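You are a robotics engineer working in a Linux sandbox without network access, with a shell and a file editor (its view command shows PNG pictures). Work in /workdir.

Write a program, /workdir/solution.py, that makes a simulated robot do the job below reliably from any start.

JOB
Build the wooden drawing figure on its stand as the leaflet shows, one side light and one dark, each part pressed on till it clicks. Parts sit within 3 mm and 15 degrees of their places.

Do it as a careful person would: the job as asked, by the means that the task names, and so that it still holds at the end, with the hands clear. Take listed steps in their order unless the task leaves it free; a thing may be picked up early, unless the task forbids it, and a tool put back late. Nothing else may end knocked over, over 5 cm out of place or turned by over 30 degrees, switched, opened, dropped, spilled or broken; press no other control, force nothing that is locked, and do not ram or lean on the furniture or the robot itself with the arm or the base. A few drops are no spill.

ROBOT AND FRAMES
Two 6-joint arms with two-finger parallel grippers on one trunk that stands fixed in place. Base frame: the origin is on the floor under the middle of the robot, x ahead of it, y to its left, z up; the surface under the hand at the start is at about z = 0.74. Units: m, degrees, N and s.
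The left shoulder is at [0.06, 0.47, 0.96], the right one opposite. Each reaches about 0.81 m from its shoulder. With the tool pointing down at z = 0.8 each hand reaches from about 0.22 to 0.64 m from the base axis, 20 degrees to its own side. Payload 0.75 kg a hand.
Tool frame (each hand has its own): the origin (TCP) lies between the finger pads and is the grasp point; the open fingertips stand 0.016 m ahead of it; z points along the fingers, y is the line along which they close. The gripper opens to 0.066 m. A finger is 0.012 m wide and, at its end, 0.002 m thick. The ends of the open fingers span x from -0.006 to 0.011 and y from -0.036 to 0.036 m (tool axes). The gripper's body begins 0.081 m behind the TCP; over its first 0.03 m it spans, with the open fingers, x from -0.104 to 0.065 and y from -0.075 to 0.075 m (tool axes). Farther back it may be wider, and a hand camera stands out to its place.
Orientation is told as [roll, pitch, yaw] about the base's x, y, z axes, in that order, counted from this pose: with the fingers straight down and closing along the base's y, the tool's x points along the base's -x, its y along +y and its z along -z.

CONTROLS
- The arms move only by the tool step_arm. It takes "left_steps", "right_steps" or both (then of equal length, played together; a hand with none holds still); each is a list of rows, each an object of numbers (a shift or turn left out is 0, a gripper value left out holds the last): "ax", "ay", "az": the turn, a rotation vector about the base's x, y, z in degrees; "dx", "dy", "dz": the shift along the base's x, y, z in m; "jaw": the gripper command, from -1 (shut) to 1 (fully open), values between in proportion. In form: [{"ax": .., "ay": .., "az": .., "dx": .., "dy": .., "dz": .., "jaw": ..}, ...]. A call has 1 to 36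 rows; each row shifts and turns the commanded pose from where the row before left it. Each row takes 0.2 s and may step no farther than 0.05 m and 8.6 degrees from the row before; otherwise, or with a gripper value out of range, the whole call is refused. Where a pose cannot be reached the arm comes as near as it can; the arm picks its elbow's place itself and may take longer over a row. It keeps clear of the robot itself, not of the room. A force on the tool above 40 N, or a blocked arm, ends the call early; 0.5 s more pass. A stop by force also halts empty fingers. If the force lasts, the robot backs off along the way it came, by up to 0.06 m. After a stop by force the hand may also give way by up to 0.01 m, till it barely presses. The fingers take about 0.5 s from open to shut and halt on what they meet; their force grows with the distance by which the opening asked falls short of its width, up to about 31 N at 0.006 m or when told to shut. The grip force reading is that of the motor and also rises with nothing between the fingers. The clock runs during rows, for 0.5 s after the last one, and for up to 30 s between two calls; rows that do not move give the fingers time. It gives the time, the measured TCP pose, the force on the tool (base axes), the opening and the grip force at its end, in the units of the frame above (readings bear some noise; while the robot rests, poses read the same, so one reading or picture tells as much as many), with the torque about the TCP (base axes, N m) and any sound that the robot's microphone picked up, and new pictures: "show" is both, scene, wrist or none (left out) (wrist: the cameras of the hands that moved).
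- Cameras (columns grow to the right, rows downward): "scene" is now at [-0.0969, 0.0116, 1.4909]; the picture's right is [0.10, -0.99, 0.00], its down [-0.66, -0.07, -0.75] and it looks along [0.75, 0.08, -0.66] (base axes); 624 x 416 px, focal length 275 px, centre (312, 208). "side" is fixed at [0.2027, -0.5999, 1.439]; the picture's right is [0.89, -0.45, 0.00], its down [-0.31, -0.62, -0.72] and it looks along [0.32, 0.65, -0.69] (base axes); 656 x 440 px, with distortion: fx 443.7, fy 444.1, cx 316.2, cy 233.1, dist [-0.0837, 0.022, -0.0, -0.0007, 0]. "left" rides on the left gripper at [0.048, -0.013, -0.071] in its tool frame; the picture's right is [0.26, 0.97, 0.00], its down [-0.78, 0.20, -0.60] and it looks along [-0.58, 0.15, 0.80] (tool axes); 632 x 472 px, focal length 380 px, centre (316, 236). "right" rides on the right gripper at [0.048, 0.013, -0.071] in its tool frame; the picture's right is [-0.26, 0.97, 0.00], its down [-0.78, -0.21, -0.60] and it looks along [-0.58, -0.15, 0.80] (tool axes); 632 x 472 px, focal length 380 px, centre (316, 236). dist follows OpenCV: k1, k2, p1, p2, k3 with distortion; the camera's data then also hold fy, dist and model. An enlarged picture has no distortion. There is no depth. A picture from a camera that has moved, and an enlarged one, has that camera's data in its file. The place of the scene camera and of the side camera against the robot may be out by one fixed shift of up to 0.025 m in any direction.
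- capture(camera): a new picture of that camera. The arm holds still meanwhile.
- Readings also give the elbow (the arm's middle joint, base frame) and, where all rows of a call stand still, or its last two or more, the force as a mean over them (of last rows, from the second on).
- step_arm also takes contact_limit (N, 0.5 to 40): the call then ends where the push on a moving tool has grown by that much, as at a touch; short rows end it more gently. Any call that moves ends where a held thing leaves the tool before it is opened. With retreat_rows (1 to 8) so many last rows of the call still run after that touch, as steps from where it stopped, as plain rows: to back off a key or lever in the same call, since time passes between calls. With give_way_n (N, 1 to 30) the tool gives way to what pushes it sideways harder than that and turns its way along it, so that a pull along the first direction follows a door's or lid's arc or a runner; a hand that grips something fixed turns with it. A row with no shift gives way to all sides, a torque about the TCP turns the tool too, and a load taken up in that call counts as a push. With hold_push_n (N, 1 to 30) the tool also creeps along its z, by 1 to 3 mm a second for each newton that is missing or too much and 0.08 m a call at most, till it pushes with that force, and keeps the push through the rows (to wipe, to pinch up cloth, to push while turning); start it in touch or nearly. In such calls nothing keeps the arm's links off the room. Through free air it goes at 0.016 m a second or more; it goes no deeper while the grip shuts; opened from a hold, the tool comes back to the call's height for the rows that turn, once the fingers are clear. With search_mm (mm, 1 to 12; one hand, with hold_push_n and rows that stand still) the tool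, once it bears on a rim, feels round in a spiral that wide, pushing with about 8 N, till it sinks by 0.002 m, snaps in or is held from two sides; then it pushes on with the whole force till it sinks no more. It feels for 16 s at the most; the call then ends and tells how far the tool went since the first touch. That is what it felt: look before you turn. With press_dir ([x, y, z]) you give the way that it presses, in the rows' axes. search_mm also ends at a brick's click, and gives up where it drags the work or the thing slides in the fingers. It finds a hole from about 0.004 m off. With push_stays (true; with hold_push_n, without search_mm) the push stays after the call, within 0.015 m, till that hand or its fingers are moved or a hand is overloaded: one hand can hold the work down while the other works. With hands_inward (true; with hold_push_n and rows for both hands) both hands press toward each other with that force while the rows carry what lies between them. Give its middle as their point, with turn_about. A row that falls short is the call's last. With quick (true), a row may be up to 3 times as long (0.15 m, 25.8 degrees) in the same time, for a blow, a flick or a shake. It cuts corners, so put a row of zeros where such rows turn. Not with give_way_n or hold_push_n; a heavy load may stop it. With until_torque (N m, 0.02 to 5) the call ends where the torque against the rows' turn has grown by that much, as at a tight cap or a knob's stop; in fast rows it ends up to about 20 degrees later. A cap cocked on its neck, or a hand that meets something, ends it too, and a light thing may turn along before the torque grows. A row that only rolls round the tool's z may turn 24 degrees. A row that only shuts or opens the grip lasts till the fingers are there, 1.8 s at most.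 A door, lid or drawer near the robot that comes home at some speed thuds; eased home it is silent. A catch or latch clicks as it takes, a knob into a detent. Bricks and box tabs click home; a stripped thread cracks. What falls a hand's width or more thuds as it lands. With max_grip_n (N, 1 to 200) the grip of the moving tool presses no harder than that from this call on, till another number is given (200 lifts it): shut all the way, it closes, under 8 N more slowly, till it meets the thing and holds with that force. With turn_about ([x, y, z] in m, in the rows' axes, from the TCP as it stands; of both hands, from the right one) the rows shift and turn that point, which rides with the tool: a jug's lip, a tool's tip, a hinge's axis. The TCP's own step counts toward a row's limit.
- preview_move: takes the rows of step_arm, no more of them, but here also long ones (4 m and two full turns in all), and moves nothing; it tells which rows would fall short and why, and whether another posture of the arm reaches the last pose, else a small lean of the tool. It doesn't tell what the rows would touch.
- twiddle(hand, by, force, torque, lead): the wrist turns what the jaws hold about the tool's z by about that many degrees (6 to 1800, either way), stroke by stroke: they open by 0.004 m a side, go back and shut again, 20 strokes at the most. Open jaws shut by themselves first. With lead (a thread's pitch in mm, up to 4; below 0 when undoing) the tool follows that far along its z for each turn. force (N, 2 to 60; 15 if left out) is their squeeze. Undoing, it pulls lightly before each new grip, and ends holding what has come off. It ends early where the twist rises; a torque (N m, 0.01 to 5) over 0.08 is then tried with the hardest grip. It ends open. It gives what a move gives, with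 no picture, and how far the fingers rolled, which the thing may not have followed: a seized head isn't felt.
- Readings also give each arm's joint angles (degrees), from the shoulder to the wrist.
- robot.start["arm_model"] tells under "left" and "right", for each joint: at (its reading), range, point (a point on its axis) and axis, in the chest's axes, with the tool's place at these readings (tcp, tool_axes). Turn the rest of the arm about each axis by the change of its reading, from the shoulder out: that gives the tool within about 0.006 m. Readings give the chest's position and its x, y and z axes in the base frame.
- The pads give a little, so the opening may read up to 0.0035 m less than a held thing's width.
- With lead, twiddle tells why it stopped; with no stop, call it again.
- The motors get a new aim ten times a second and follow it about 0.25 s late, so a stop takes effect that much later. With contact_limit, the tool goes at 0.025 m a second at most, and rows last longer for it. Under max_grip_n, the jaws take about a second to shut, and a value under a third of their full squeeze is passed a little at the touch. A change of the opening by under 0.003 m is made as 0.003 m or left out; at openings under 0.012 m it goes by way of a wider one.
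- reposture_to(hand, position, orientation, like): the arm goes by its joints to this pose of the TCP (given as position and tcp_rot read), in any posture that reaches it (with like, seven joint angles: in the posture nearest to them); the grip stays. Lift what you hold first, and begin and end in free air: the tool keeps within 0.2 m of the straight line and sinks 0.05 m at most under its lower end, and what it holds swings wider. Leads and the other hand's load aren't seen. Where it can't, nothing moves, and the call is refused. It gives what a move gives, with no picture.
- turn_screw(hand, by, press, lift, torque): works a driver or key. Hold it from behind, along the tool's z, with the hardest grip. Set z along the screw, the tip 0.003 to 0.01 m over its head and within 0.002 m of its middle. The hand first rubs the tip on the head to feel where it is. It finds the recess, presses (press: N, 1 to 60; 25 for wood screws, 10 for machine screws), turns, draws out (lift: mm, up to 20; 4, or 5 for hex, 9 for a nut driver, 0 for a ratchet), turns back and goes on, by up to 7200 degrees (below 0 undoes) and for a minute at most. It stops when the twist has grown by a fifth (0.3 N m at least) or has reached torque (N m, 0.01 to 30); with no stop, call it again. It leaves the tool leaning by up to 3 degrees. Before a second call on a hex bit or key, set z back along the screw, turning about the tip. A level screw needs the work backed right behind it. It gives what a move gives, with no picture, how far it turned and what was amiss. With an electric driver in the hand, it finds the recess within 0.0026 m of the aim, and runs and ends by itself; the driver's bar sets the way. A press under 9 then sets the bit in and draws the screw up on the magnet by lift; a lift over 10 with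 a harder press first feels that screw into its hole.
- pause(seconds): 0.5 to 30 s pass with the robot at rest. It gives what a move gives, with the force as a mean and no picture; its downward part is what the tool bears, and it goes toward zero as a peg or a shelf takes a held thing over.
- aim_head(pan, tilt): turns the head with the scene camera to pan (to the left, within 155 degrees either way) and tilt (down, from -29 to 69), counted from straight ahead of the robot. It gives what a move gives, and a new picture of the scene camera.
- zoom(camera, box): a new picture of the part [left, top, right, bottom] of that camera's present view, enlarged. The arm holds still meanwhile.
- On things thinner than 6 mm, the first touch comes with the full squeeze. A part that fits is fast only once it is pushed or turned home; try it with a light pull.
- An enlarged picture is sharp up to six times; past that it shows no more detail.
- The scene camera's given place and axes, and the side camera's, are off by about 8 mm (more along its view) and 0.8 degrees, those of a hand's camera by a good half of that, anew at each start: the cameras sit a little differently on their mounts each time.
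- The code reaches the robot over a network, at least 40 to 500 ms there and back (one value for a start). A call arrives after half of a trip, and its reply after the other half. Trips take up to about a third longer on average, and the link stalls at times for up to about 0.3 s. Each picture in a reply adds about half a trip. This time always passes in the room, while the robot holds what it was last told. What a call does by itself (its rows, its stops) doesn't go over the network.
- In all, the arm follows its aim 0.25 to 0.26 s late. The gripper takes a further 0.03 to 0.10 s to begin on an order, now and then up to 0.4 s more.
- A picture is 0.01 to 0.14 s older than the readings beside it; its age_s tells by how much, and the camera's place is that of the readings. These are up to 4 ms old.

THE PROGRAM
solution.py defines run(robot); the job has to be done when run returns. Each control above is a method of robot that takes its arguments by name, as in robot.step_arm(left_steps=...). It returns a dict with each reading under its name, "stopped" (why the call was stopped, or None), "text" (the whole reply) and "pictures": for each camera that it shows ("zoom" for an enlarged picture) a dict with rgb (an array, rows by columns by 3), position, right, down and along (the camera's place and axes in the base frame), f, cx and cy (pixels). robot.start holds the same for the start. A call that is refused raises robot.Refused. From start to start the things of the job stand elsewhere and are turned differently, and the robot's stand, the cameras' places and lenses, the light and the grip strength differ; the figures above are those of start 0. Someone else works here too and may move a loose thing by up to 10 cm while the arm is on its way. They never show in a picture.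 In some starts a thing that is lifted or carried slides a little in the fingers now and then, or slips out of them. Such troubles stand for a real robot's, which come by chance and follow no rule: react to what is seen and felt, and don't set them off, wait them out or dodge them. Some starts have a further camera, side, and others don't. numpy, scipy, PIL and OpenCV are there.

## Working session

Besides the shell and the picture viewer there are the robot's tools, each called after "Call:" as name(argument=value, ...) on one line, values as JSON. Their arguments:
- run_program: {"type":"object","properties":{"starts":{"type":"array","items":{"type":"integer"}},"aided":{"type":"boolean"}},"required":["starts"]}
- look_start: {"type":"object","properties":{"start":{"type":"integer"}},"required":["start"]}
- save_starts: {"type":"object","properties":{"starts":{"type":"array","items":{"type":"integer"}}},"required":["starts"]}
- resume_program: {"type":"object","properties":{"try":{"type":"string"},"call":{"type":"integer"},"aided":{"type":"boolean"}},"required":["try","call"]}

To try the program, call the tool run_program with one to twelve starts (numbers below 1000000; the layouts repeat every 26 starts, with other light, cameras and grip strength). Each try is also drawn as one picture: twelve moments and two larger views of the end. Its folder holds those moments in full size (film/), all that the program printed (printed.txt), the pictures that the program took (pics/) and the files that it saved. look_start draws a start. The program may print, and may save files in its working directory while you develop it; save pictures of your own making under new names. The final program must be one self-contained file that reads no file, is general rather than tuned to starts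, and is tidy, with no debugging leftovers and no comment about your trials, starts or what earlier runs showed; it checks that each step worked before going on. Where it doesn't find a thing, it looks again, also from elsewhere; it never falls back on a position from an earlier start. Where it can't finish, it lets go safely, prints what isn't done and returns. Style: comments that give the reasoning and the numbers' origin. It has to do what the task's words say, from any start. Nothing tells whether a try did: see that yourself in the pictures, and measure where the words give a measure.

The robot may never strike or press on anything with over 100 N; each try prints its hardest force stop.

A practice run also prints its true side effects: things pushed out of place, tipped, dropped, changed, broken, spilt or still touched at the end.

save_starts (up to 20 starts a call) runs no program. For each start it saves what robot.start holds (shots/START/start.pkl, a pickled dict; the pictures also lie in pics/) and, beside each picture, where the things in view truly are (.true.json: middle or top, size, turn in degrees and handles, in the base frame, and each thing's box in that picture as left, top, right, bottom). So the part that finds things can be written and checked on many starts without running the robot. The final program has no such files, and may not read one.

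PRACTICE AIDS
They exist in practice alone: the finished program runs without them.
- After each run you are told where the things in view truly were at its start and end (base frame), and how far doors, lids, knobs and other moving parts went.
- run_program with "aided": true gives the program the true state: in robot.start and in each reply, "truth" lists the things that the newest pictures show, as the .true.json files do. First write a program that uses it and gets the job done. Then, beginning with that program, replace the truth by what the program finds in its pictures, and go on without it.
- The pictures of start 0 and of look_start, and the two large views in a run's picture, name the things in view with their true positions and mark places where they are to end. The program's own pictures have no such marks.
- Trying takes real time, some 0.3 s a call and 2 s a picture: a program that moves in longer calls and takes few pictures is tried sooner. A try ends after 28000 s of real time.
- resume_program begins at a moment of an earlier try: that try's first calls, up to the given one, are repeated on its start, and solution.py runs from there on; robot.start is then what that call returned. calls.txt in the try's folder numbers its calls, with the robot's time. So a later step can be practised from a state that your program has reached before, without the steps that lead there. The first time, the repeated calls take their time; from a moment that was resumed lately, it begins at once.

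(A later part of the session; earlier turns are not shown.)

Call:
resume_program(try="046_start93", call=68)

```text
start 93: the program ran to its end; ended at 234 s after 33 calls; force stops 0; side effects: none; picture: runs/047_start93/film.png
truly, at the start (base frame, m): weighted figure stand middle [0.543, 0.115, 0.83], turned 162.0 degrees; light foot middle [0.282, 0.14, 0.749], turned -111.0 degrees; light shin middle [0.279, 0.289, 0.748], turned -23.0 degrees; light thigh middle [0.421, 0.369, 0.759], turned -68.0 degrees; dark foot middle [0.471, 0.012, 0.758], turned -53.0 degrees; dark shin middle [0.405, -0.046, 0.757], turned -63.0 degrees; dark thigh middle [0.555, -0.222, 0.75], turned 135.0 degrees; hips middle [0.614, 0.22, 0.755], turned 23.0 degrees; chest middle [0.426, -0.219, 0.755], turned 134.0 degrees; head middle [0.533, 0.332, 0.772], turned -90.0 degrees; light upper arm middle [0.397, 0.175, 0.757], turned 49.0 degrees; light forearm middle [0.58, 0.386, 0.752], turned -29.0 degrees; light hand middle [0.288, 0.387, 0.746], turned 46.0 degrees; dark upper arm middle [0.38, 0.065, 0.757], turned -52.0 degrees; dark forearm middle [0.462, -0.049, 0.755], turned -57.0 degrees; dark hand middle [0.583, 0.018, 0.747], turned -174.0 degrees
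truly, at the end (base frame, m): weighted figure stand middle [0.543, 0.115, 0.83], turned 162.0 degrees; light foot middle [0.282, 0.14, 0.749], turned -111.0 degrees; light shin middle [0.279, 0.289, 0.748], turned -23.0 degrees; light thigh middle [0.421, 0.369, 0.759], turned -68.0 degrees; dark foot middle [0.342, -0.236, 0.749], turned 30.0 degrees; dark shin middle [0.405, -0.046, 0.757], turned -63.0 degrees; dark thigh middle [0.555, -0.222, 0.75], turned 135.0 degrees; hips middle [0.357, 0.249, 0.764], turned 59.0 degrees; chest middle [0.426, -0.219, 0.755], turned 134.0 degrees; head middle [0.533, 0.332, 0.772], turned -90.0 degrees; light upper arm middle [0.397, 0.175, 0.757], turned 49.0 degrees; light hand middle [0.288, 0.387, 0.746], turned 46.0 degrees; dark upper arm middle [0.38, 0.065, 0.757], turned -52.0 degrees; dark forearm middle [0.462, -0.049, 0.755], turned -57.0 degrees; dark hand middle [0.413, -0.122, 0.755], turned 91.0 degrees; grey peg board middle [0.449, 0.112, 0.748], turned -90.0 degrees
101 calls 327 s
```

```bash
cd /workdir && cat runs/047_start93/printed.txt | head -80; ls runs/047_start93 | head -60
```

```text
101 calls 327 s
calls.txt
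d001.jpg
d001.pkl
d002.jpg
d002.pkl
d003.jpg
d003.pkl
d004.jpg
d004.pkl
d005.jpg
d005.pkl
d006.jpg
d006.pkl
d007.jpg
d007.pkl
d008.jpg
d008.pkl
d009.jpg
d009.pkl
d010.jpg
d010.pkl
film
film.png
log.txt
pics
printed.txt
raw.txt
solution.py
state0068.pkl
state0077.pkl
state0101.pkl
```

```bash
cd /workdir && cat src/f_plan.py
```

```text
# ---------------------------------------------------------------------------
# Choosing grips and ways
# ---------------------------------------------------------------------------

# Where each kind can be held: a point between the pads (mm); the bearings about its axis from which the
# hand may come (0: from +y, closing across x); how poor a hold that is for pressing it on; by how many
# degrees the fingers may close askew; how far their tips reach past the point (mm); whether they
# close along its axis instead; and by how many degrees the hand may lean from square to that axis, over the pin.
LEANS = (-53, -46, -40, -28, -15, 0, 10, 20, 28, 34, 40, 46, 53, 60, 75, 90)
Hold = collections.namedtuple("Hold", "point bearings cost play overlap endwise leans", defaults=(13, 9, False, LEANS))
# Wood slips on the pads at about 17 degrees. An oval that is held across its width flips unless it is met squarely.
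TOUCHY = 4.5
HOLDS = {
    # A foot is pressed on with a short grip, which keeps the tips above its sole.
    "foot": [Hold((0, -10, 8.5), (90, 270), np.inf, 5), Hold((0, -12, 8.5), (0, 180), np.inf),
             Hold((0, -12, 8.5), (0, 180), 0, overlap=4.5), Hold((0, -14, 7), (90, 270), np.inf, endwise=True)],
    "shin": [Hold((0, 0, 30), (0,), 0), Hold((0, 0, 42), (0,), 1), Hold((0, 0, 20), (0,), 0.5)],
    "thigh": [Hold((0, 0, 32), (0,), 0), Hold((0, 0, 46), (0,), 1), Hold((0, 0, 22), (0,), 0.5)],
    "upper arm": [Hold((0, 0, 26), (0,), 0), Hold((0, 0, 36), (0,), 0.7)],
    "forearm": [Hold((0, 0, 21), (0,), 0), Hold((0, 0, 28), (0,), 0.7)],
    # Held across its width, a hand rolls out of the fingers. So it is taken by two of its ball's twelve
    # facets, with the fingers' edge halfway between the ball's girth and the palm.
    "hand": [Hold((0, 0, 22), (90,), 0), *(Hold((0, 0, z), (15, -15), 0, overlap=5, leans=leans) for z, leans in
                                           ((1.5, (-40, -28, -15, 0, 10)), (0, (20, 28)), (-2.5, (34, 40))))],
    "head": [Hold((0, 0, 29), (0,), 0)],
    "hips": [Hold((0, 0, 9), (0,), 0, TOUCHY, 13), Hold((0, 0, 13), (90,), 0),
             Hold((-13, 0, 16), (0,), np.inf, endwise=True), Hold((13, 0, 16), (0,), np.inf, endwise=True)],
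    # The chest's flanks taper by 14 degrees, which leaves hardly enough friction for pressing.
    "chest": [Hold((0, 0, 28), (0, 180), 19, TOUCHY, 13), Hold((0, 0, 22), (0, 180), 19.5, TOUCHY),
              Hold((0, 0, 50), (90, 270), 1), *(Hold(ball, (), np.inf, overlap=6) for ball in ((0, 0, 7), (-39, 0, 52), (39, 0, 52)))],
    "stand": [Hold((0, 0, 120), range(0, 360, 15), 0, 5), Hold((0, 0, 140), range(0, 360, 15), 1, 5)],
}
# The ways in which the fingers may meet a part askew: the share of its lean that they ignore, and a yaw (degrees).
TWISTS = [(0, 0), (0.5, 0), (1, 0), (0, 4), (0, -4), (1, 12), (1, -12)]
# The fingers come down this much wider than the part.
CLEARANCE = 13 * MM
# The middle of what the fingertips hold, in the tool's frame.
PINCH = shift(PADS * MM, 0, 8 * MM)

# What one more carry costs, against the costs of grips and postures; and the cost of what leads nowhere.
CARRY, HOPELESS = 6, 45

Grips = collections.namedtuple("Grips", "poses widths overlaps costs plays rough firm")
# One carry: the part's pose before and after it, the tool's pose on the part, the part's width there,
# and how the fingers meet it (one of the twists).
Step = collections.namedtuple("Step", "cost arm start goal grip width twist firm rough final")
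# A shove: the tool's pose before it, the tool's way, and the pose in which it is likely to leave the part.
Shove = collections.namedtuple("Shove", "cost arm start way outcome")


@functools.cache
def skin(name, spacing):
    """Points all over a thing's surface."""
    out = []
    for piece in SHAPES[name]:
        axes = [np.linspace(low, high, int((high - low) / spacing) + 2) for low, high in zip(piece.points.min(0), piece.points.max(0))]
        grid = np.stack(np.meshgrid(*axes), -1).reshape(-1, 3)
        heights = grid @ piece.planes[:, :3].T + piece.planes[:, 3]
        shell = np.abs(heights.max(1)) < 0.6 * spacing
        out.append((grid - piece.planes[heights.argmax(1), :3] * heights.max(1, keepdims=True))[shell])
    return np.vstack(out)


def flanks(points):
    """How far to either side (+y, -y) the fingers have to be open for points in the tool's frame."""
    z, half, inner = np.array(FINGER)[[4, 2, 0]].T * MM
    x, y, along = points[(points[:, 2] < z[-1]) & (np.abs(points[:, 0] - PADS * MM) < np.interp(points[:, 2], z, half))].T
    return [(side * y - np.interp(along, z, inner)).max(initial=-STROKE) for side in (1, -1)]


def grip_on(name, at, lean, flip, overlap):
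    """The tool's pose on a part, the part's width there and the overlap, or None if the hand doesn't fit.

    In the frame at, the fingers close along x and come from +y, leaning toward +z. Flip turns the hand over.
    """
    along = -np.array([0, np.cos(lean * DEG), np.sin(lean * DEG)])
    T = at @ frame(along, np.cross((-1 if flip else 1, 0, 0), along)) @ shift(-PADS * MM, 0, overlap - FINGER[0][0] * MM)
    local = apply(inv(T), skin(name, 2 * MM))
    left, right = flanks(local)
    if left + right < STROKE - 3 * MM and min(piece.outside(local[::5]).min() for piece in HAND_BODY) > 10 * MM:
        return T @ shift(0, (left - right) / 2, 0), left + right, overlap
    return None


@functools.cache
def grips_on(name):
    """The grips that hold a part squarely, with their costs for pressing it on."""
    out = []
    for hold in HOLDS[kind_of(name)]:
        for bearing, lean, flip in itertools.product(hold.bearings, hold.leans, (False, True)):
            at = shift(*np.multiply(hold.point, MM)) @ rz(bearing * DEG)
            if hold.endwise:
                at = at @ rx((90 - LYING.get(kind_of(name), 90)) * DEG) @ ry(np.pi / 2)
            # A hand that leans little leaves the joint in view; unflipped, its own camera sees the joint too.
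            pressing = hold.cost + ((lean - 20) / 30) ** 2 + 0.5 * flip if lean > -20 else np.inf
            if name == "stand":
                # The hand's camera has to see the stand's base.
                pressing = hold.cost + ((lean - 70) / 30) ** 2 if lean > (70 if flip else 20) else np.inf
            if (hold.overlap >= 5 and name != "stand" or pressing < np.inf) and (grip := grip_on(name, at, lean, flip, hold.overlap * MM)):
                out.append((*grip, pressing, hold.play, 0, hold.play != TOUCHY))
    return out


def slant(name, T, width):
    """The steepest slope (an angle) down which a squeeze could drive a part: out of the fingers, or round."""
    points = apply(inv(T @ PINCH), skin(name, 1.2 * MM))
    points = points[np.hypot(points[:, 0], points[:, 2]) < 0.03]
    moves = [(np.eye(4), 1), (shift(0, 0, 3 * MM), 3 * MM), (shift(3 * MM), 3 * MM), (shift(-3 * MM), 3 * MM)]
    moves += [(way(turned * DEG), 10 * DEG * width * 0.7) for way in (rx, rz) for turned in (10, -10)]
    widths = [sum(flanks(apply(PINCH @ move, points))) for move, _ in moves]
    return np.arctan(max((widths[0] - other) / (2 * way) for other, (_, way) in zip(widths, moves)))


def rough_grips(thing):
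    """Grips from all around on a part as it lies. They only serve to fetch it from where no good one reaches.

    They cost the more, the more on the slant the pads meet the part and the farther from its middle.
    """
    out, kind = [], kind_of(thing.name)
    for point, overlap in {(hold.point, hold.overlap) for hold in HOLDS[kind] if not hold.endwise}:
        at = apply(thing.T, np.multiply(point, MM))
        for yaw, way in itertools.product(range(0, 360, 10), ((28, False), (40, False), (46, True))):
            if grip := grip_on(thing.name, inv(thing.T) @ shift(*at) @ rz(yaw * DEG) @ rx(np.pi / 2), *way, overlap * MM):
                slope = slant(thing.name, *grip[:2])
                firm = slope < 10 * DEG and (kind not in OVAL or grip[1] < 1.6 * MM * np.max(PROFILES[kind], 0)[1])
                cost = 4 + (slope / (8 * DEG)) ** 2 + (np.linalg.norm(at - thing.centre) / 0.02) ** 2 + 8 * (kind == "hand" and not firm)
                out += [(*grip, np.inf, 0, cost, firm)] * int(cost < 30)
    return out


def twist_on(thing, share, yaw):
    """The turn (base axes) of one of the twists."""
    leaning = lean(thing)
    return rz(yaw * DEG) @ turn(leaning * share * (np.linalg.norm(leaning) < 30 * DEG and kind_of(thing.name) not in ROUND))


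def twisted(T, twists):
    """Tool poses turned about their fingertips."""
    T = T @ PINCH
    T[..., :3, :3] = twists[..., :3, :3] @ T[..., :3, :3]
    return T @ inv(PINCH)


def opening_for(widths, twists):
    return np.minimum(widths + CLEARANCE + 20 * MM * np.abs(twists[..., 0, 1]), STROKE)


BODY_POINTS = np.vstack([piece.points for piece in HAND_BODY])


def on_robot(arm, T):
    """Whether the hand is where the robot won't let it go: at its own base or by the arm's column."""
    points = np.vstack([BODY_POINTS[::2] * (1, 0, 1), np.multiply([(0, -25, 16), (0, 25, 16), (0, -75, -85), (0, 75, -85)], MM)])
    x, y, z = np.moveaxis(points @ np.swapaxes(T[..., :3, :3], -1, -2) + (T[..., None, :3, 3] - arm.shoulder), -1, 0)
    meets = ((x < 0.14) & (z < -0.118) | (x < 0.172) & (z < -0.18) | (np.hypot(x, y) < np.where(z < -0.07, 0.18, 0.13))).any(-1)
    for barred in arm.barred:
        meets |= (np.linalg.norm(T[..., :3, 3] - barred[:3, 3], axis=-1) < 0.03) & alike(T, barred, 18)
    return meets


def strain(arm, T):
    """The cost of postures: none in the middle of the joints' ranges, endless beyond them."""
    q = arm.joints(T)
    spare = np.minimum(q - RANGES[:, 0], RANGES[:, 1] - q)
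    # The tool lies up to 6 degrees from where it is read; the straighter the wrist, the more the rolls turn for that.
    spare[..., 3::2] = (spare[..., 3::2] + 7 * DEG) * np.sin(q[..., 4:5]) - 7 * DEG
    cost = 3 * (np.clip(1 - spare / (np.array([10, 10, 30, 15, 20, 15]) * DEG), 0, 1) ** 2).sum(-1)
    cost = np.where((spare < 0).any(-1), np.nan, cost)
    fair = ~np.isnan(cost)
    fair[fair] = ~on_robot(arm, T[fair])
    return np.where(fair, cost, np.inf)


def stretch(arm, T):
    """How nearly the elbow is straight at these tool poses: 0 with 40 mm of reach to spare, 1 with none."""
    return ramp(arm.joints(T, anyhow=True)[..., 2], 55 * DEG, STRAIGHT + DEG)


def lowest(T, points):
    return (T[..., 2, :3] @ points.T).min(-1) + T[..., 2, 3]


class Obstacles:
    """What an arm has to keep clear of, as clouds of points, and the table."""

    def __init__(self, board, things, clutter):
        self.board, self.things = board, list(things)
        pins = apply(board.T, [(u * MM, v * MM, z * MM) for u, v in BOARD_PINS for z in (2, 5, 8)])
        # A leaning finger may meet the board's rim above its tip. Grazing it by 2 mm does no harm.
        rim = apply(board.T, np.insert(BOARD_RIM, 2, -2, axis=1) * MM)
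        self.fine = np.vstack([pins, rim] + [apply(thing.T, skin(thing.name, 3 * MM)) for thing in self.things])
        self.coarse = np.vstack([pins, clutter] + [apply(thing.T, skin(thing.name, 8 * MM)) for thing in self.things])

    def tips(self, T, opening):
        """How far the fingertips are above the floor, with the board counted 3 mm wider."""
        corners = np.zeros(np.shape(opening) + (4, 3)) + [((PADS + x) * MM, 0, FINGER[0][0] * MM) for x in (-5.5, 5.5) * 2]
        corners[..., 1] = np.multiply.outer(np.add(opening, 2 * MM) / 2, (1, 1, -1, -1))
        corners = corners @ np.swapaxes(T[..., :3, :3], -1, -2) + T[..., None, :3, 3]
        return (corners[..., 2] - self.board.raised(corners) - np.where(self.board.inside(corners) > -3 * MM, FLOOR, TABLE)).min(-1)

    def backed_off(self, T, opening):
        """Poses drawn back along the fingers till the tips clear the floor, and by how much."""
        back = np.clip((0.5 * MM - self.tips(T, opening)) / np.maximum(-T[..., 2, 2], 0.05), 0, None)
        T = T.copy()
        T[..., :3, 3] -= T[..., :3, 2] * back[..., None]
        return T, back

    def finger_room(self, T, opening):
        near = self.fine[np.abs(self.fine - T[:3, 3]).max(1) < 0.1]
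        local = apply(inv(T), np.vstack([near, T[:3, 3] + 1]))
        return min(piece.outside(local).min() for piece in fingers(round(opening, 3)))

    def body_room(self, arm, T, more=()):
        """The least room around hand and forearm (and more pieces in the tool's frame) at one pose."""
        local = apply(inv(T), self.coarse)
        local = np.vstack([local[np.abs(local + (0.02, 0, 0.09)).max(1) < 0.2], np.ones(3)])
        pieces = [*HAND_BODY, *more]
        room = min(piece.outside(local).min() for piece in pieces)
        room = min(room, min(lowest(T, piece.points) for piece in pieces) - FLOOR)
        elbow, wrist, _ = arm.links(arm.joints(T, anyhow=True))
        high = self.coarse[self.coarse[:, 2] > min(wrist[2], elbow[2]) - 0.08] - wrist
        share = np.clip(high @ (elbow - wrist) / FORE ** 2, 0, 1)
        return min(room, np.linalg.norm(high - share[:, None] * (elbow - wrist), axis=1).min(initial=1) - 0.04)

    def crowding(self, arm, poses, opening, least=6 * MM):
        """The cost of how near the hand comes to things along these poses.

        Fingertips are placed to a millimetre or two and may brush a loose part. The hand's body may be
        6 mm from where it is thought to be.
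        """
        body = min(self.body_room(arm, T) for T in poses)
        if body < least:
            return np.inf
        finger = min(self.finger_room(T, opening) for T in poses)
        if finger < -2 * MM:
            return np.inf
        return (max(0, 4 * MM - finger) / (2 * MM)) ** 2 + (max(0, 20 * MM - body) / (7 * MM)) ** 2

    def reaching(self, arm, T, opening):
        """The cost of the room on the way in to a grip."""
        return self.crowding(arm, [T, T @ shift(0, 0, -0.02), hover(T, 0.04), lookout(T)], opening)

    def free_spots(self, thing, keep_off, count=3):
        """That many spots on either side where a part has most room on a flat floor, away from some points; with their costs."""
        x, y = np.meshgrid(np.arange(0.30, 0.54, 0.015), np.arange(-0.40, 0.41, 0.015))
        spots = np.column_stack([x.ravel(), y.ravel(), np.zeros(x.size)])
        spots[:, 2] = self.board.floor(spots)
        size = np.linalg.norm(thing.points - thing.middle, axis=1).max()
        room = KDTree(self.coarse[self.coarse[:, 2] < FLOOR + 0.1, :2]).query(spots[:, :2])[0]
        room = np.minimum(room, np.abs(self.board.inside(spots)) + 0.01) - size
        costs = (np.where(room > 3 * MM, (1 - ramp(room, 0, 0.035)) ** 2 * 3, np.inf)
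                 + ((spots[:, 0] - 0.41) / 0.1) ** 2 + ((np.abs(spots[:, 1]) - 0.2) / 0.12) ** 2
                 + 20 * ramp(KDTree(np.array(keep_off)[:, :2]).query(spots[:, :2])[0] - size, 0.15, 0.06))
        chosen = []
        for side in [1, -1] * count:
            best = np.where(side * spots[:, 1] > 0, costs, np.inf).argmin()
            if np.isfinite(costs[best]):
< truncated lines 258-300 >
...ol(q) @ shift(0, 0, -back) for q in ends for up, back in ((0.06, 0), (0.04, 0.07), (0.14, 0.04))]
        stops += [shift(x, y * arm.side, z) @ rz(-arm.side * a) @ ry(b)
                  for x, y, z, a, b in RANDOM.uniform((0.22, 0.1, 0.9, -0.3, 2.0), (0.5, 0.45, 1.2, 1.5, 3.1), (14, 5))]
        nodes = np.array(ends + [q for q in arm.joints(np.array(stops)) if not np.isnan(q).any()])
        lengths = np.linalg.norm((nodes[:, None] - nodes) * (0.5, 0.5, 0.4, 0.15, 0.2, 0.08), axis=2) + 0.03
        checked = set()
        while True:
            before = dijkstra(lengths, indices=0, return_predecessors=True)[1]
            if before[1] < 0:
                return None
            chain = [1]
            while chain[0]:
                chain.insert(0, before[chain[0]])
            for a, b in zip(chain, chain[1:]):
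                if (a, b) not in checked and not clear(nodes[a], nodes[b]):
                    lengths[a, b] = lengths[b, a] = 0
                    break
                checked.add((a, b))
            else:
                return list(nodes[chain[1:]])


def lookout(T, back=0.075):
    """A pose short of T from which the camera has T's spot in view and the fingers don't hide it."""
    return T @ shift(0.15 * back, 0, -back)


def hover(T, up=0.03, back=0.0):
    return shift(0, 0, up) @ T @ shift(0, 0, -back)


def entry(T):
    """The pose from which a part is brought to its seat: clear of the figure, even if the arm is 15 mm off."""
    return hover(T, 0.03, 0.04)


def table_poses(arm, name, places, grips, obstacles, twists=np.eye(4)):
    """The tool's poses for each place and grip, their costs, and the openings on the way there."""
    T = twisted(places[..., None, :, :] @ grips.poses, twists)
    opening = opening_for(grips.widths, twists) + np.zeros(T.shape[:-2])
    down = -T[..., 2, 2]
    T, back = obstacles.backed_off(T, opening)
    # How far the tips still reach past the part's middle. Along a slim part, a leaning fingertip's corner counts, too.
    corner = 2 * MM if kind_of(name) in ("foot", "head") else 5 * MM
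    overlap = grips.overlaps - back + corner * np.minimum(np.abs(T[..., 2, 0]) / np.maximum(down, 0.05), 1)
    cost = np.full(back.shape, np.inf)
    fair = (overlap > 1.5 * MM) & (down > 0.05) & (lowest(T, BODY_POINTS) > FLOOR + 6 * MM)
    skew = np.arcsin(np.clip(T[fair][:, 2, 1], -1, 1))
    cost[fair] = (strain(arm, T[fair]) + np.minimum(strain(arm, lookout(T[fair])), 20) + (skew / (12 * DEG)) ** 2
                  + (np.clip(5.5 * MM - overlap[fair], 0, None) / (1.2 * MM)) ** 2)
    return T, cost, opening


def cheapest(guesses, extra, limit=60):
    """Goes through options by their first costs, adding the extra cost of each, till none can be cheaper.

    Gives the best total and its index.
    """
    best = np.inf, None
    for flat in np.argsort(guesses, axis=None)[:limit]:
        index = np.unravel_index(flat, guesses.shape)
        if guesses[index] >= best[0] - 0.2:
            break
        total = guesses[index] + extra(index)
        if total < best[0]:
            best = total, index
    return best


def shoves(arms, thing, everything, others):
    """The handiest ways to shove a part a little with the flat back of shut fingers: straight, or by one end so that it turns.

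    The obstacles are given with the part and without it.
    """
    points, near, out = apply(thing.T, skin(thing.name, 2 * MM)), KDTree(others.coarse), []
    hands = np.array([rz(yaw * DEG) @ rx(tilt * DEG) @ ry((180 + leaning) * DEG) @ rz(flip * DEG) @ inv(PINCH) @ shift(0, 0, -4 * MM)
                      for yaw, tilt, leaning, flip in itertools.product((-25, 0, 25), (0, 15, 30, 40, 50), range(-60, 61, 8), (0, 180))])
    for heading, end in itertools.product(range(0, 360, 30), (0, 1, -1)):
        at = pose(others.board.T[:3, :3], thing.centre) @ rz(heading * DEG)
        across, ahead, up = apply(inv(at), points).T
        way, length = at[:3, 1], np.ptp(across)
        if end and length < 1.5 * np.ptp(ahead):
            continue
        # Pushed near an end by 0.4 of its length, a rod turns by 45 degrees and its middle follows by half.
        far = 0.4 * length if end else 0.03
        path = points + np.linspace(0, far / (1 + abs(end)), 7)[:, None, None] * way
        room = near.query(path)[0].min(1)
        if room.min() < min(room[0], 0.01) - MM or np.ptp(others.board.floor(path).mean(1)) > MM:
            continue
        met = np.abs(across - 0.28 * end * length) < 5 * MM
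        # The fingers come down 7 mm behind the part, and more as their backs overhang it.
        touch = apply(at, (0.28 * end * length, ahead[met].min(), up[met].max()))
        behind = 7 * MM + 0.25 * np.ptp(up)
        starts = shift(*touch - at[:3, 3] - behind * way) @ at @ hands
        starts[:, 2, 3] += 0.5 * MM - others.tips(starts, np.zeros(len(starts)))
        # By how much the fingers' outline reaches below the part's top, and past its sides.
        x, _, z = np.einsum("nji,nj->in", starts[:, :3, :3], touch - behind * way - 2 * MM * UP - starts[:, :3, 3]) / MM
        bite = np.minimum(FINGER[0][0] - z, np.interp(z, (-14, 16), (11.6, 5.7)) - np.abs(x - PADS))
        move = (behind + far) * way
        options = []
        for arm in arms:
            costs = np.where(bite > 0, np.clip(3 - bite, 0, None) ** 2, np.inf) + strain(arm, starts) + strain(arm, shift(*move) @ starts)
            total, index = cheapest(costs + np.minimum(strain(arm, lookout(starts)), 20), lambda index: (
                everything.reaching(arm, starts[index], 0) + others.crowding(arm, [shift(*move) @ starts[index]], 0)), 30)
            if index:
                outcome = shift(*(path[-1] - path[0])[0]) @ turn((0, 0, end * 45 * DEG), thing.centre) @ thing.T
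                options.append(Shove(total, arm, starts[index], move, outcome))
        out += sorted(options, key=lambda shove: shove.cost)[:1]
    return sorted(out, key=lambda shove: shove.cost)[:14]


def seat_costs(arm, name, T, holds, stray=17):
    """The first costs of pressing a part on from these tool poses, given those of the holds.

    The hand may stray from the part's own side of the figure by so many degrees.
    """
    cost = holds + np.where(lowest(T, BODY_POINTS) < FLOOR + 6 * MM, np.inf, 0)
    fair = np.isfinite(cost)
    cost[fair] += strain(arm, T[fair]) + strain(arm, entry(T[fair]))
    if name != "stand":
        # A stretched arm can't be placed finely. A hand may roll by 12 degrees in the fingers, which the arm has to make up for.
        rolls = (-12, 12) if kind_of(name) == "hand" else (0,)
        cost[fair] += 14 * np.max([stretch(arm, twisted(T[fair], rz(roll * DEG))) for roll in rolls], axis=0) ** 2
        # From its own side of the figure, a hand leaves the joint in view of the head and of the other
        # hand. From the other side it would have to reach past the rod.
        side = ("light" in name) - ("dark" in name) or arm.side
        across = side * unit(T[..., :2, 2])[..., 1]
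        weight = 3 if kind_of(name) in LIMBS else 1
        cost += np.where(across > np.sin(stray * DEG), np.inf, weight * (1.5 * (1 + across) + 2 * (side != arm.side)))
    return cost


def best_seat(arm, T, costs, width, obstacles, room):
    """The least cost of pressing a part on from one of these tool poses, with that much room, and its index."""
    opening = min(width + 5 * MM, STROKE)
    return cheapest(costs, lambda index: 2 * obstacles.crowding(arm, [T[index], entry(T[index])], opening, room), 12)


class Planner:
    """Plans how one part gets to one of its goals: at once, or by way of a spot where it is taken anew.

    The obstacles are those of now, and later those that there will be when it is taken anew.
    """

    def __init__(self, arms, thing, goals, obstacles, spent, later, rough):
        self.arms, self.thing, self.obstacles, self.later, self.spent = arms, thing, obstacles, later, spent
        self.name, self.turns = thing.name, symmetries(thing.name)
        # Of the poses that look alike, the one with y uppermost comes first, as it does among the rests.
        starts = max(thing.T @ self.turns, key=lambda T: T[2, 1]) @ self.turns
        self.grips = Grips(*map(np.array, zip(*grips_on(self.name), *(rough_grips(Thing(self.name, starts[0])) if rough else []))))
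        twists = [twist for twist in TWISTS if twist[0] == 0 or twist[1] or kind_of(self.name) not in ROUND]
        self.twists, self.starts = np.repeat(twists, len(starts), 0), np.tile(starts, (len(twists), 1, 1))
        turns = np.repeat([twist_on(thing, *twist) for twist in twists], len(starts), 0)
        closing = (self.starts[:, None] @ self.grips.poses)[..., :3, 1]
        askew = np.arccos(np.clip(np.einsum("jki,jil,jkl->jk", closing, turns[:, :3, :3], closing), -1, 1)) / DEG
        awkward = np.where(askew < self.grips.plays + 0.01, askew / 3 + 0.3 * self.twists.any(1)[:, None], np.inf) + self.grips.rough
        awkward[1:, self.grips.rough > 0] = np.inf
        self.goals = (goals[:, None] @ self.turns).reshape(-1, 4, 4)
        self.takes, self.seats = {}, {}
        for arm in arms:
            T, cost, opening = table_poses(arm, self.name, self.starts, self.grips, obstacles, turns[:, None])
            cost = cost + awkward
            for side, failed in spent[self.name]:
                # Grips like one that has failed cost more.
                cost = cost + 4 * (side == arm.name) * ramp(np.einsum("...ij,ij", T[..., :3, :3], failed[:3, :3]), 2.5, 3)
            self.takes[arm] = T, cost, opening
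            T = self.goals[:, None] @ self.grips.poses
            self.seats[arm] = T, seat_costs(arm, self.name, T, self.grips.costs + 4 * min(arm.tries[self.name], 3))
        self.seat = functools.cache(self.seat)
        self.take = functools.cache(self.take)

    def seat(self, arm, k):
        """The cost of pressing the part on with this grip, and the goal for it."""
        T, cost = self.seats[arm]
        total, index = best_seat(arm, T[:, k], cost[:, k], self.grips.widths[k], self.later, 12 * MM)
        return total, self.goals[index] if index else None

    def take(self, arm, j, k):
        T, _, opening = self.takes[arm]
        return self.obstacles.reaching(arm, T[j, k], opening[j, k])

    def step(self, cost, arm, j, k, goal, final):
        return Step(cost, arm, self.starts[j], goal, self.grips.poses[k], self.grips.widths[k], self.twists[j],
                    self.grips.firm[k], self.grips.rough[k] > 0, final)

    def sway(self, arm, starts, ends):
        """The cost of carrying the stand between tool poses for each grip.

        If it tilts on the way, it spins round its rod. In a stretched arm, its weight reads as a blow.
        """
        if self.name != "stand":
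            return 0
        starts, ends = arm.joints(starts, anyhow=True), arm.joints(ends, anyhow=True)
        tilt = np.arccos(np.clip((arm.tool((starts + ends) / 2) @ inv(self.grips.poses))[..., 2, 2], -1, 1))
        return (tilt / (8 * DEG)) ** 2 + 8 * ramp(np.minimum(starts, ends)[..., 2], 70 * DEG, 40 * DEG) ** 2

    def direct(self):
        """The best step that takes the part straight to its goal, or None."""
        steps = []
        for arm in self.arms:
            T, cost, _ = self.takes[arm]
            least = self.seats[arm][1].min(0)

            def extra(index):
                seat = self.seat(arm, index[1])[0]
                return seat if np.isinf(seat) else seat - least[index[1]] + self.take(arm, *index)
            total, index = cheapest(cost + least + self.sway(arm, T, self.seats[arm][0][0]), extra, 150)
            if index:
                steps.append(self.step(total, arm, *index, self.seat(arm, index[1])[1], True))
        return min(steps, key=lambda step: step.cost, default=None)

    def by_way_of(self, places, costs, doubt):
        """The best step that puts the part down at one of these places, or None.

        Its cost counts the carries after it. Those after the next count by the doubt, as nothing is known of the room for them.
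        """
        places = places[:, None] @ (self.turns[:1] if kind_of(self.name) in ROUND else self.turns)
        there = {arm: table_poses(arm, self.name, places, self.grips, self.obstacles) for arm in self.arms}
        # Costs by place, arm, symmetry and grip; and by arm and grip, of going on from such a hold.
        touch = np.stack([there[arm][1] for arm in self.arms], 1) + self.grips.rough
        onward = np.array([[[self.seat(arm, k)[0] if usable else np.inf for k, usable in enumerate(row)]]
                           for arm, row in zip(self.arms, np.isfinite(touch).any((0, 2)))])
        onward = onward + np.stack([self.sway(arm, there[arm][0], self.seats[arm][0][0]) + np.zeros_like(there[arm][1])
                                    for arm in self.arms], 1)
        for _ in range(2):
            worth = costs + (touch + onward).min((1, 2, 3))
            onward = np.minimum(onward, doubt * CARRY + (touch + worth[:, None, None, None]).min((0, 2))[:, None])
        ahead = touch + onward
        # A part may be moved just to get it out of the way, while its own seat is still blocked.
        least = np.minimum(ahead.min((1, 2, 3)), HOPELESS)

        @functools.cache
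        def go_on(p):
            def extra(index):
                T, _, opening = there[self.arms[index[0]]]
                return self.later.reaching(self.arms[index[0]], T[p][index[1:]], opening[p][index[1:]])
            return min(cheapest(ahead[p], extra, 8)[0], HOPELESS) - least[p]

        # A rough hold may leave the part anyhow between the fingers, so it is only put down as it lay.
        upset = np.where((places[..., 2, :3] @ self.starts[0, 2, :3] < 0.8)[..., None] & (self.grips.rough > 0), np.inf, 0)
        steps = []
        for arm in self.arms:
            cost, (put, put_cost, opening) = self.takes[arm][1], there[arm]
            usable = np.isfinite(put_cost).any((0, 1))
            # For each grip, the cost of the best way to take the part with it, and that way.
            first, best = np.full(cost.shape[1], np.inf), np.zeros(cost.shape[1], int)
            for flat in np.argsort(np.where(usable, cost, np.inf), axis=None)[:200]:
                j, k = np.unravel_index(flat, cost.shape)
                if usable[k] and np.isfinite(cost[j, k]) and np.isinf(first[k]):
                    first[k], best[k] = cost[j, k] + self.take(arm, j, k), j
            carry = first + put_cost + upset + self.sway(arm, self.takes[arm][0][best, np.arange(len(best))], put)
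            total, index = cheapest(carry + (costs + least)[:, None, None],
                                    lambda index: go_on(index[0]) + self.obstacles.reaching(arm, put[index], opening[index]), 200)
            if index:
                p, j, k = index
                steps.append(self.step(total, arm, best[k], k, places[p, j], False))
        return min(steps, key=lambda step: step.cost, default=None)
```

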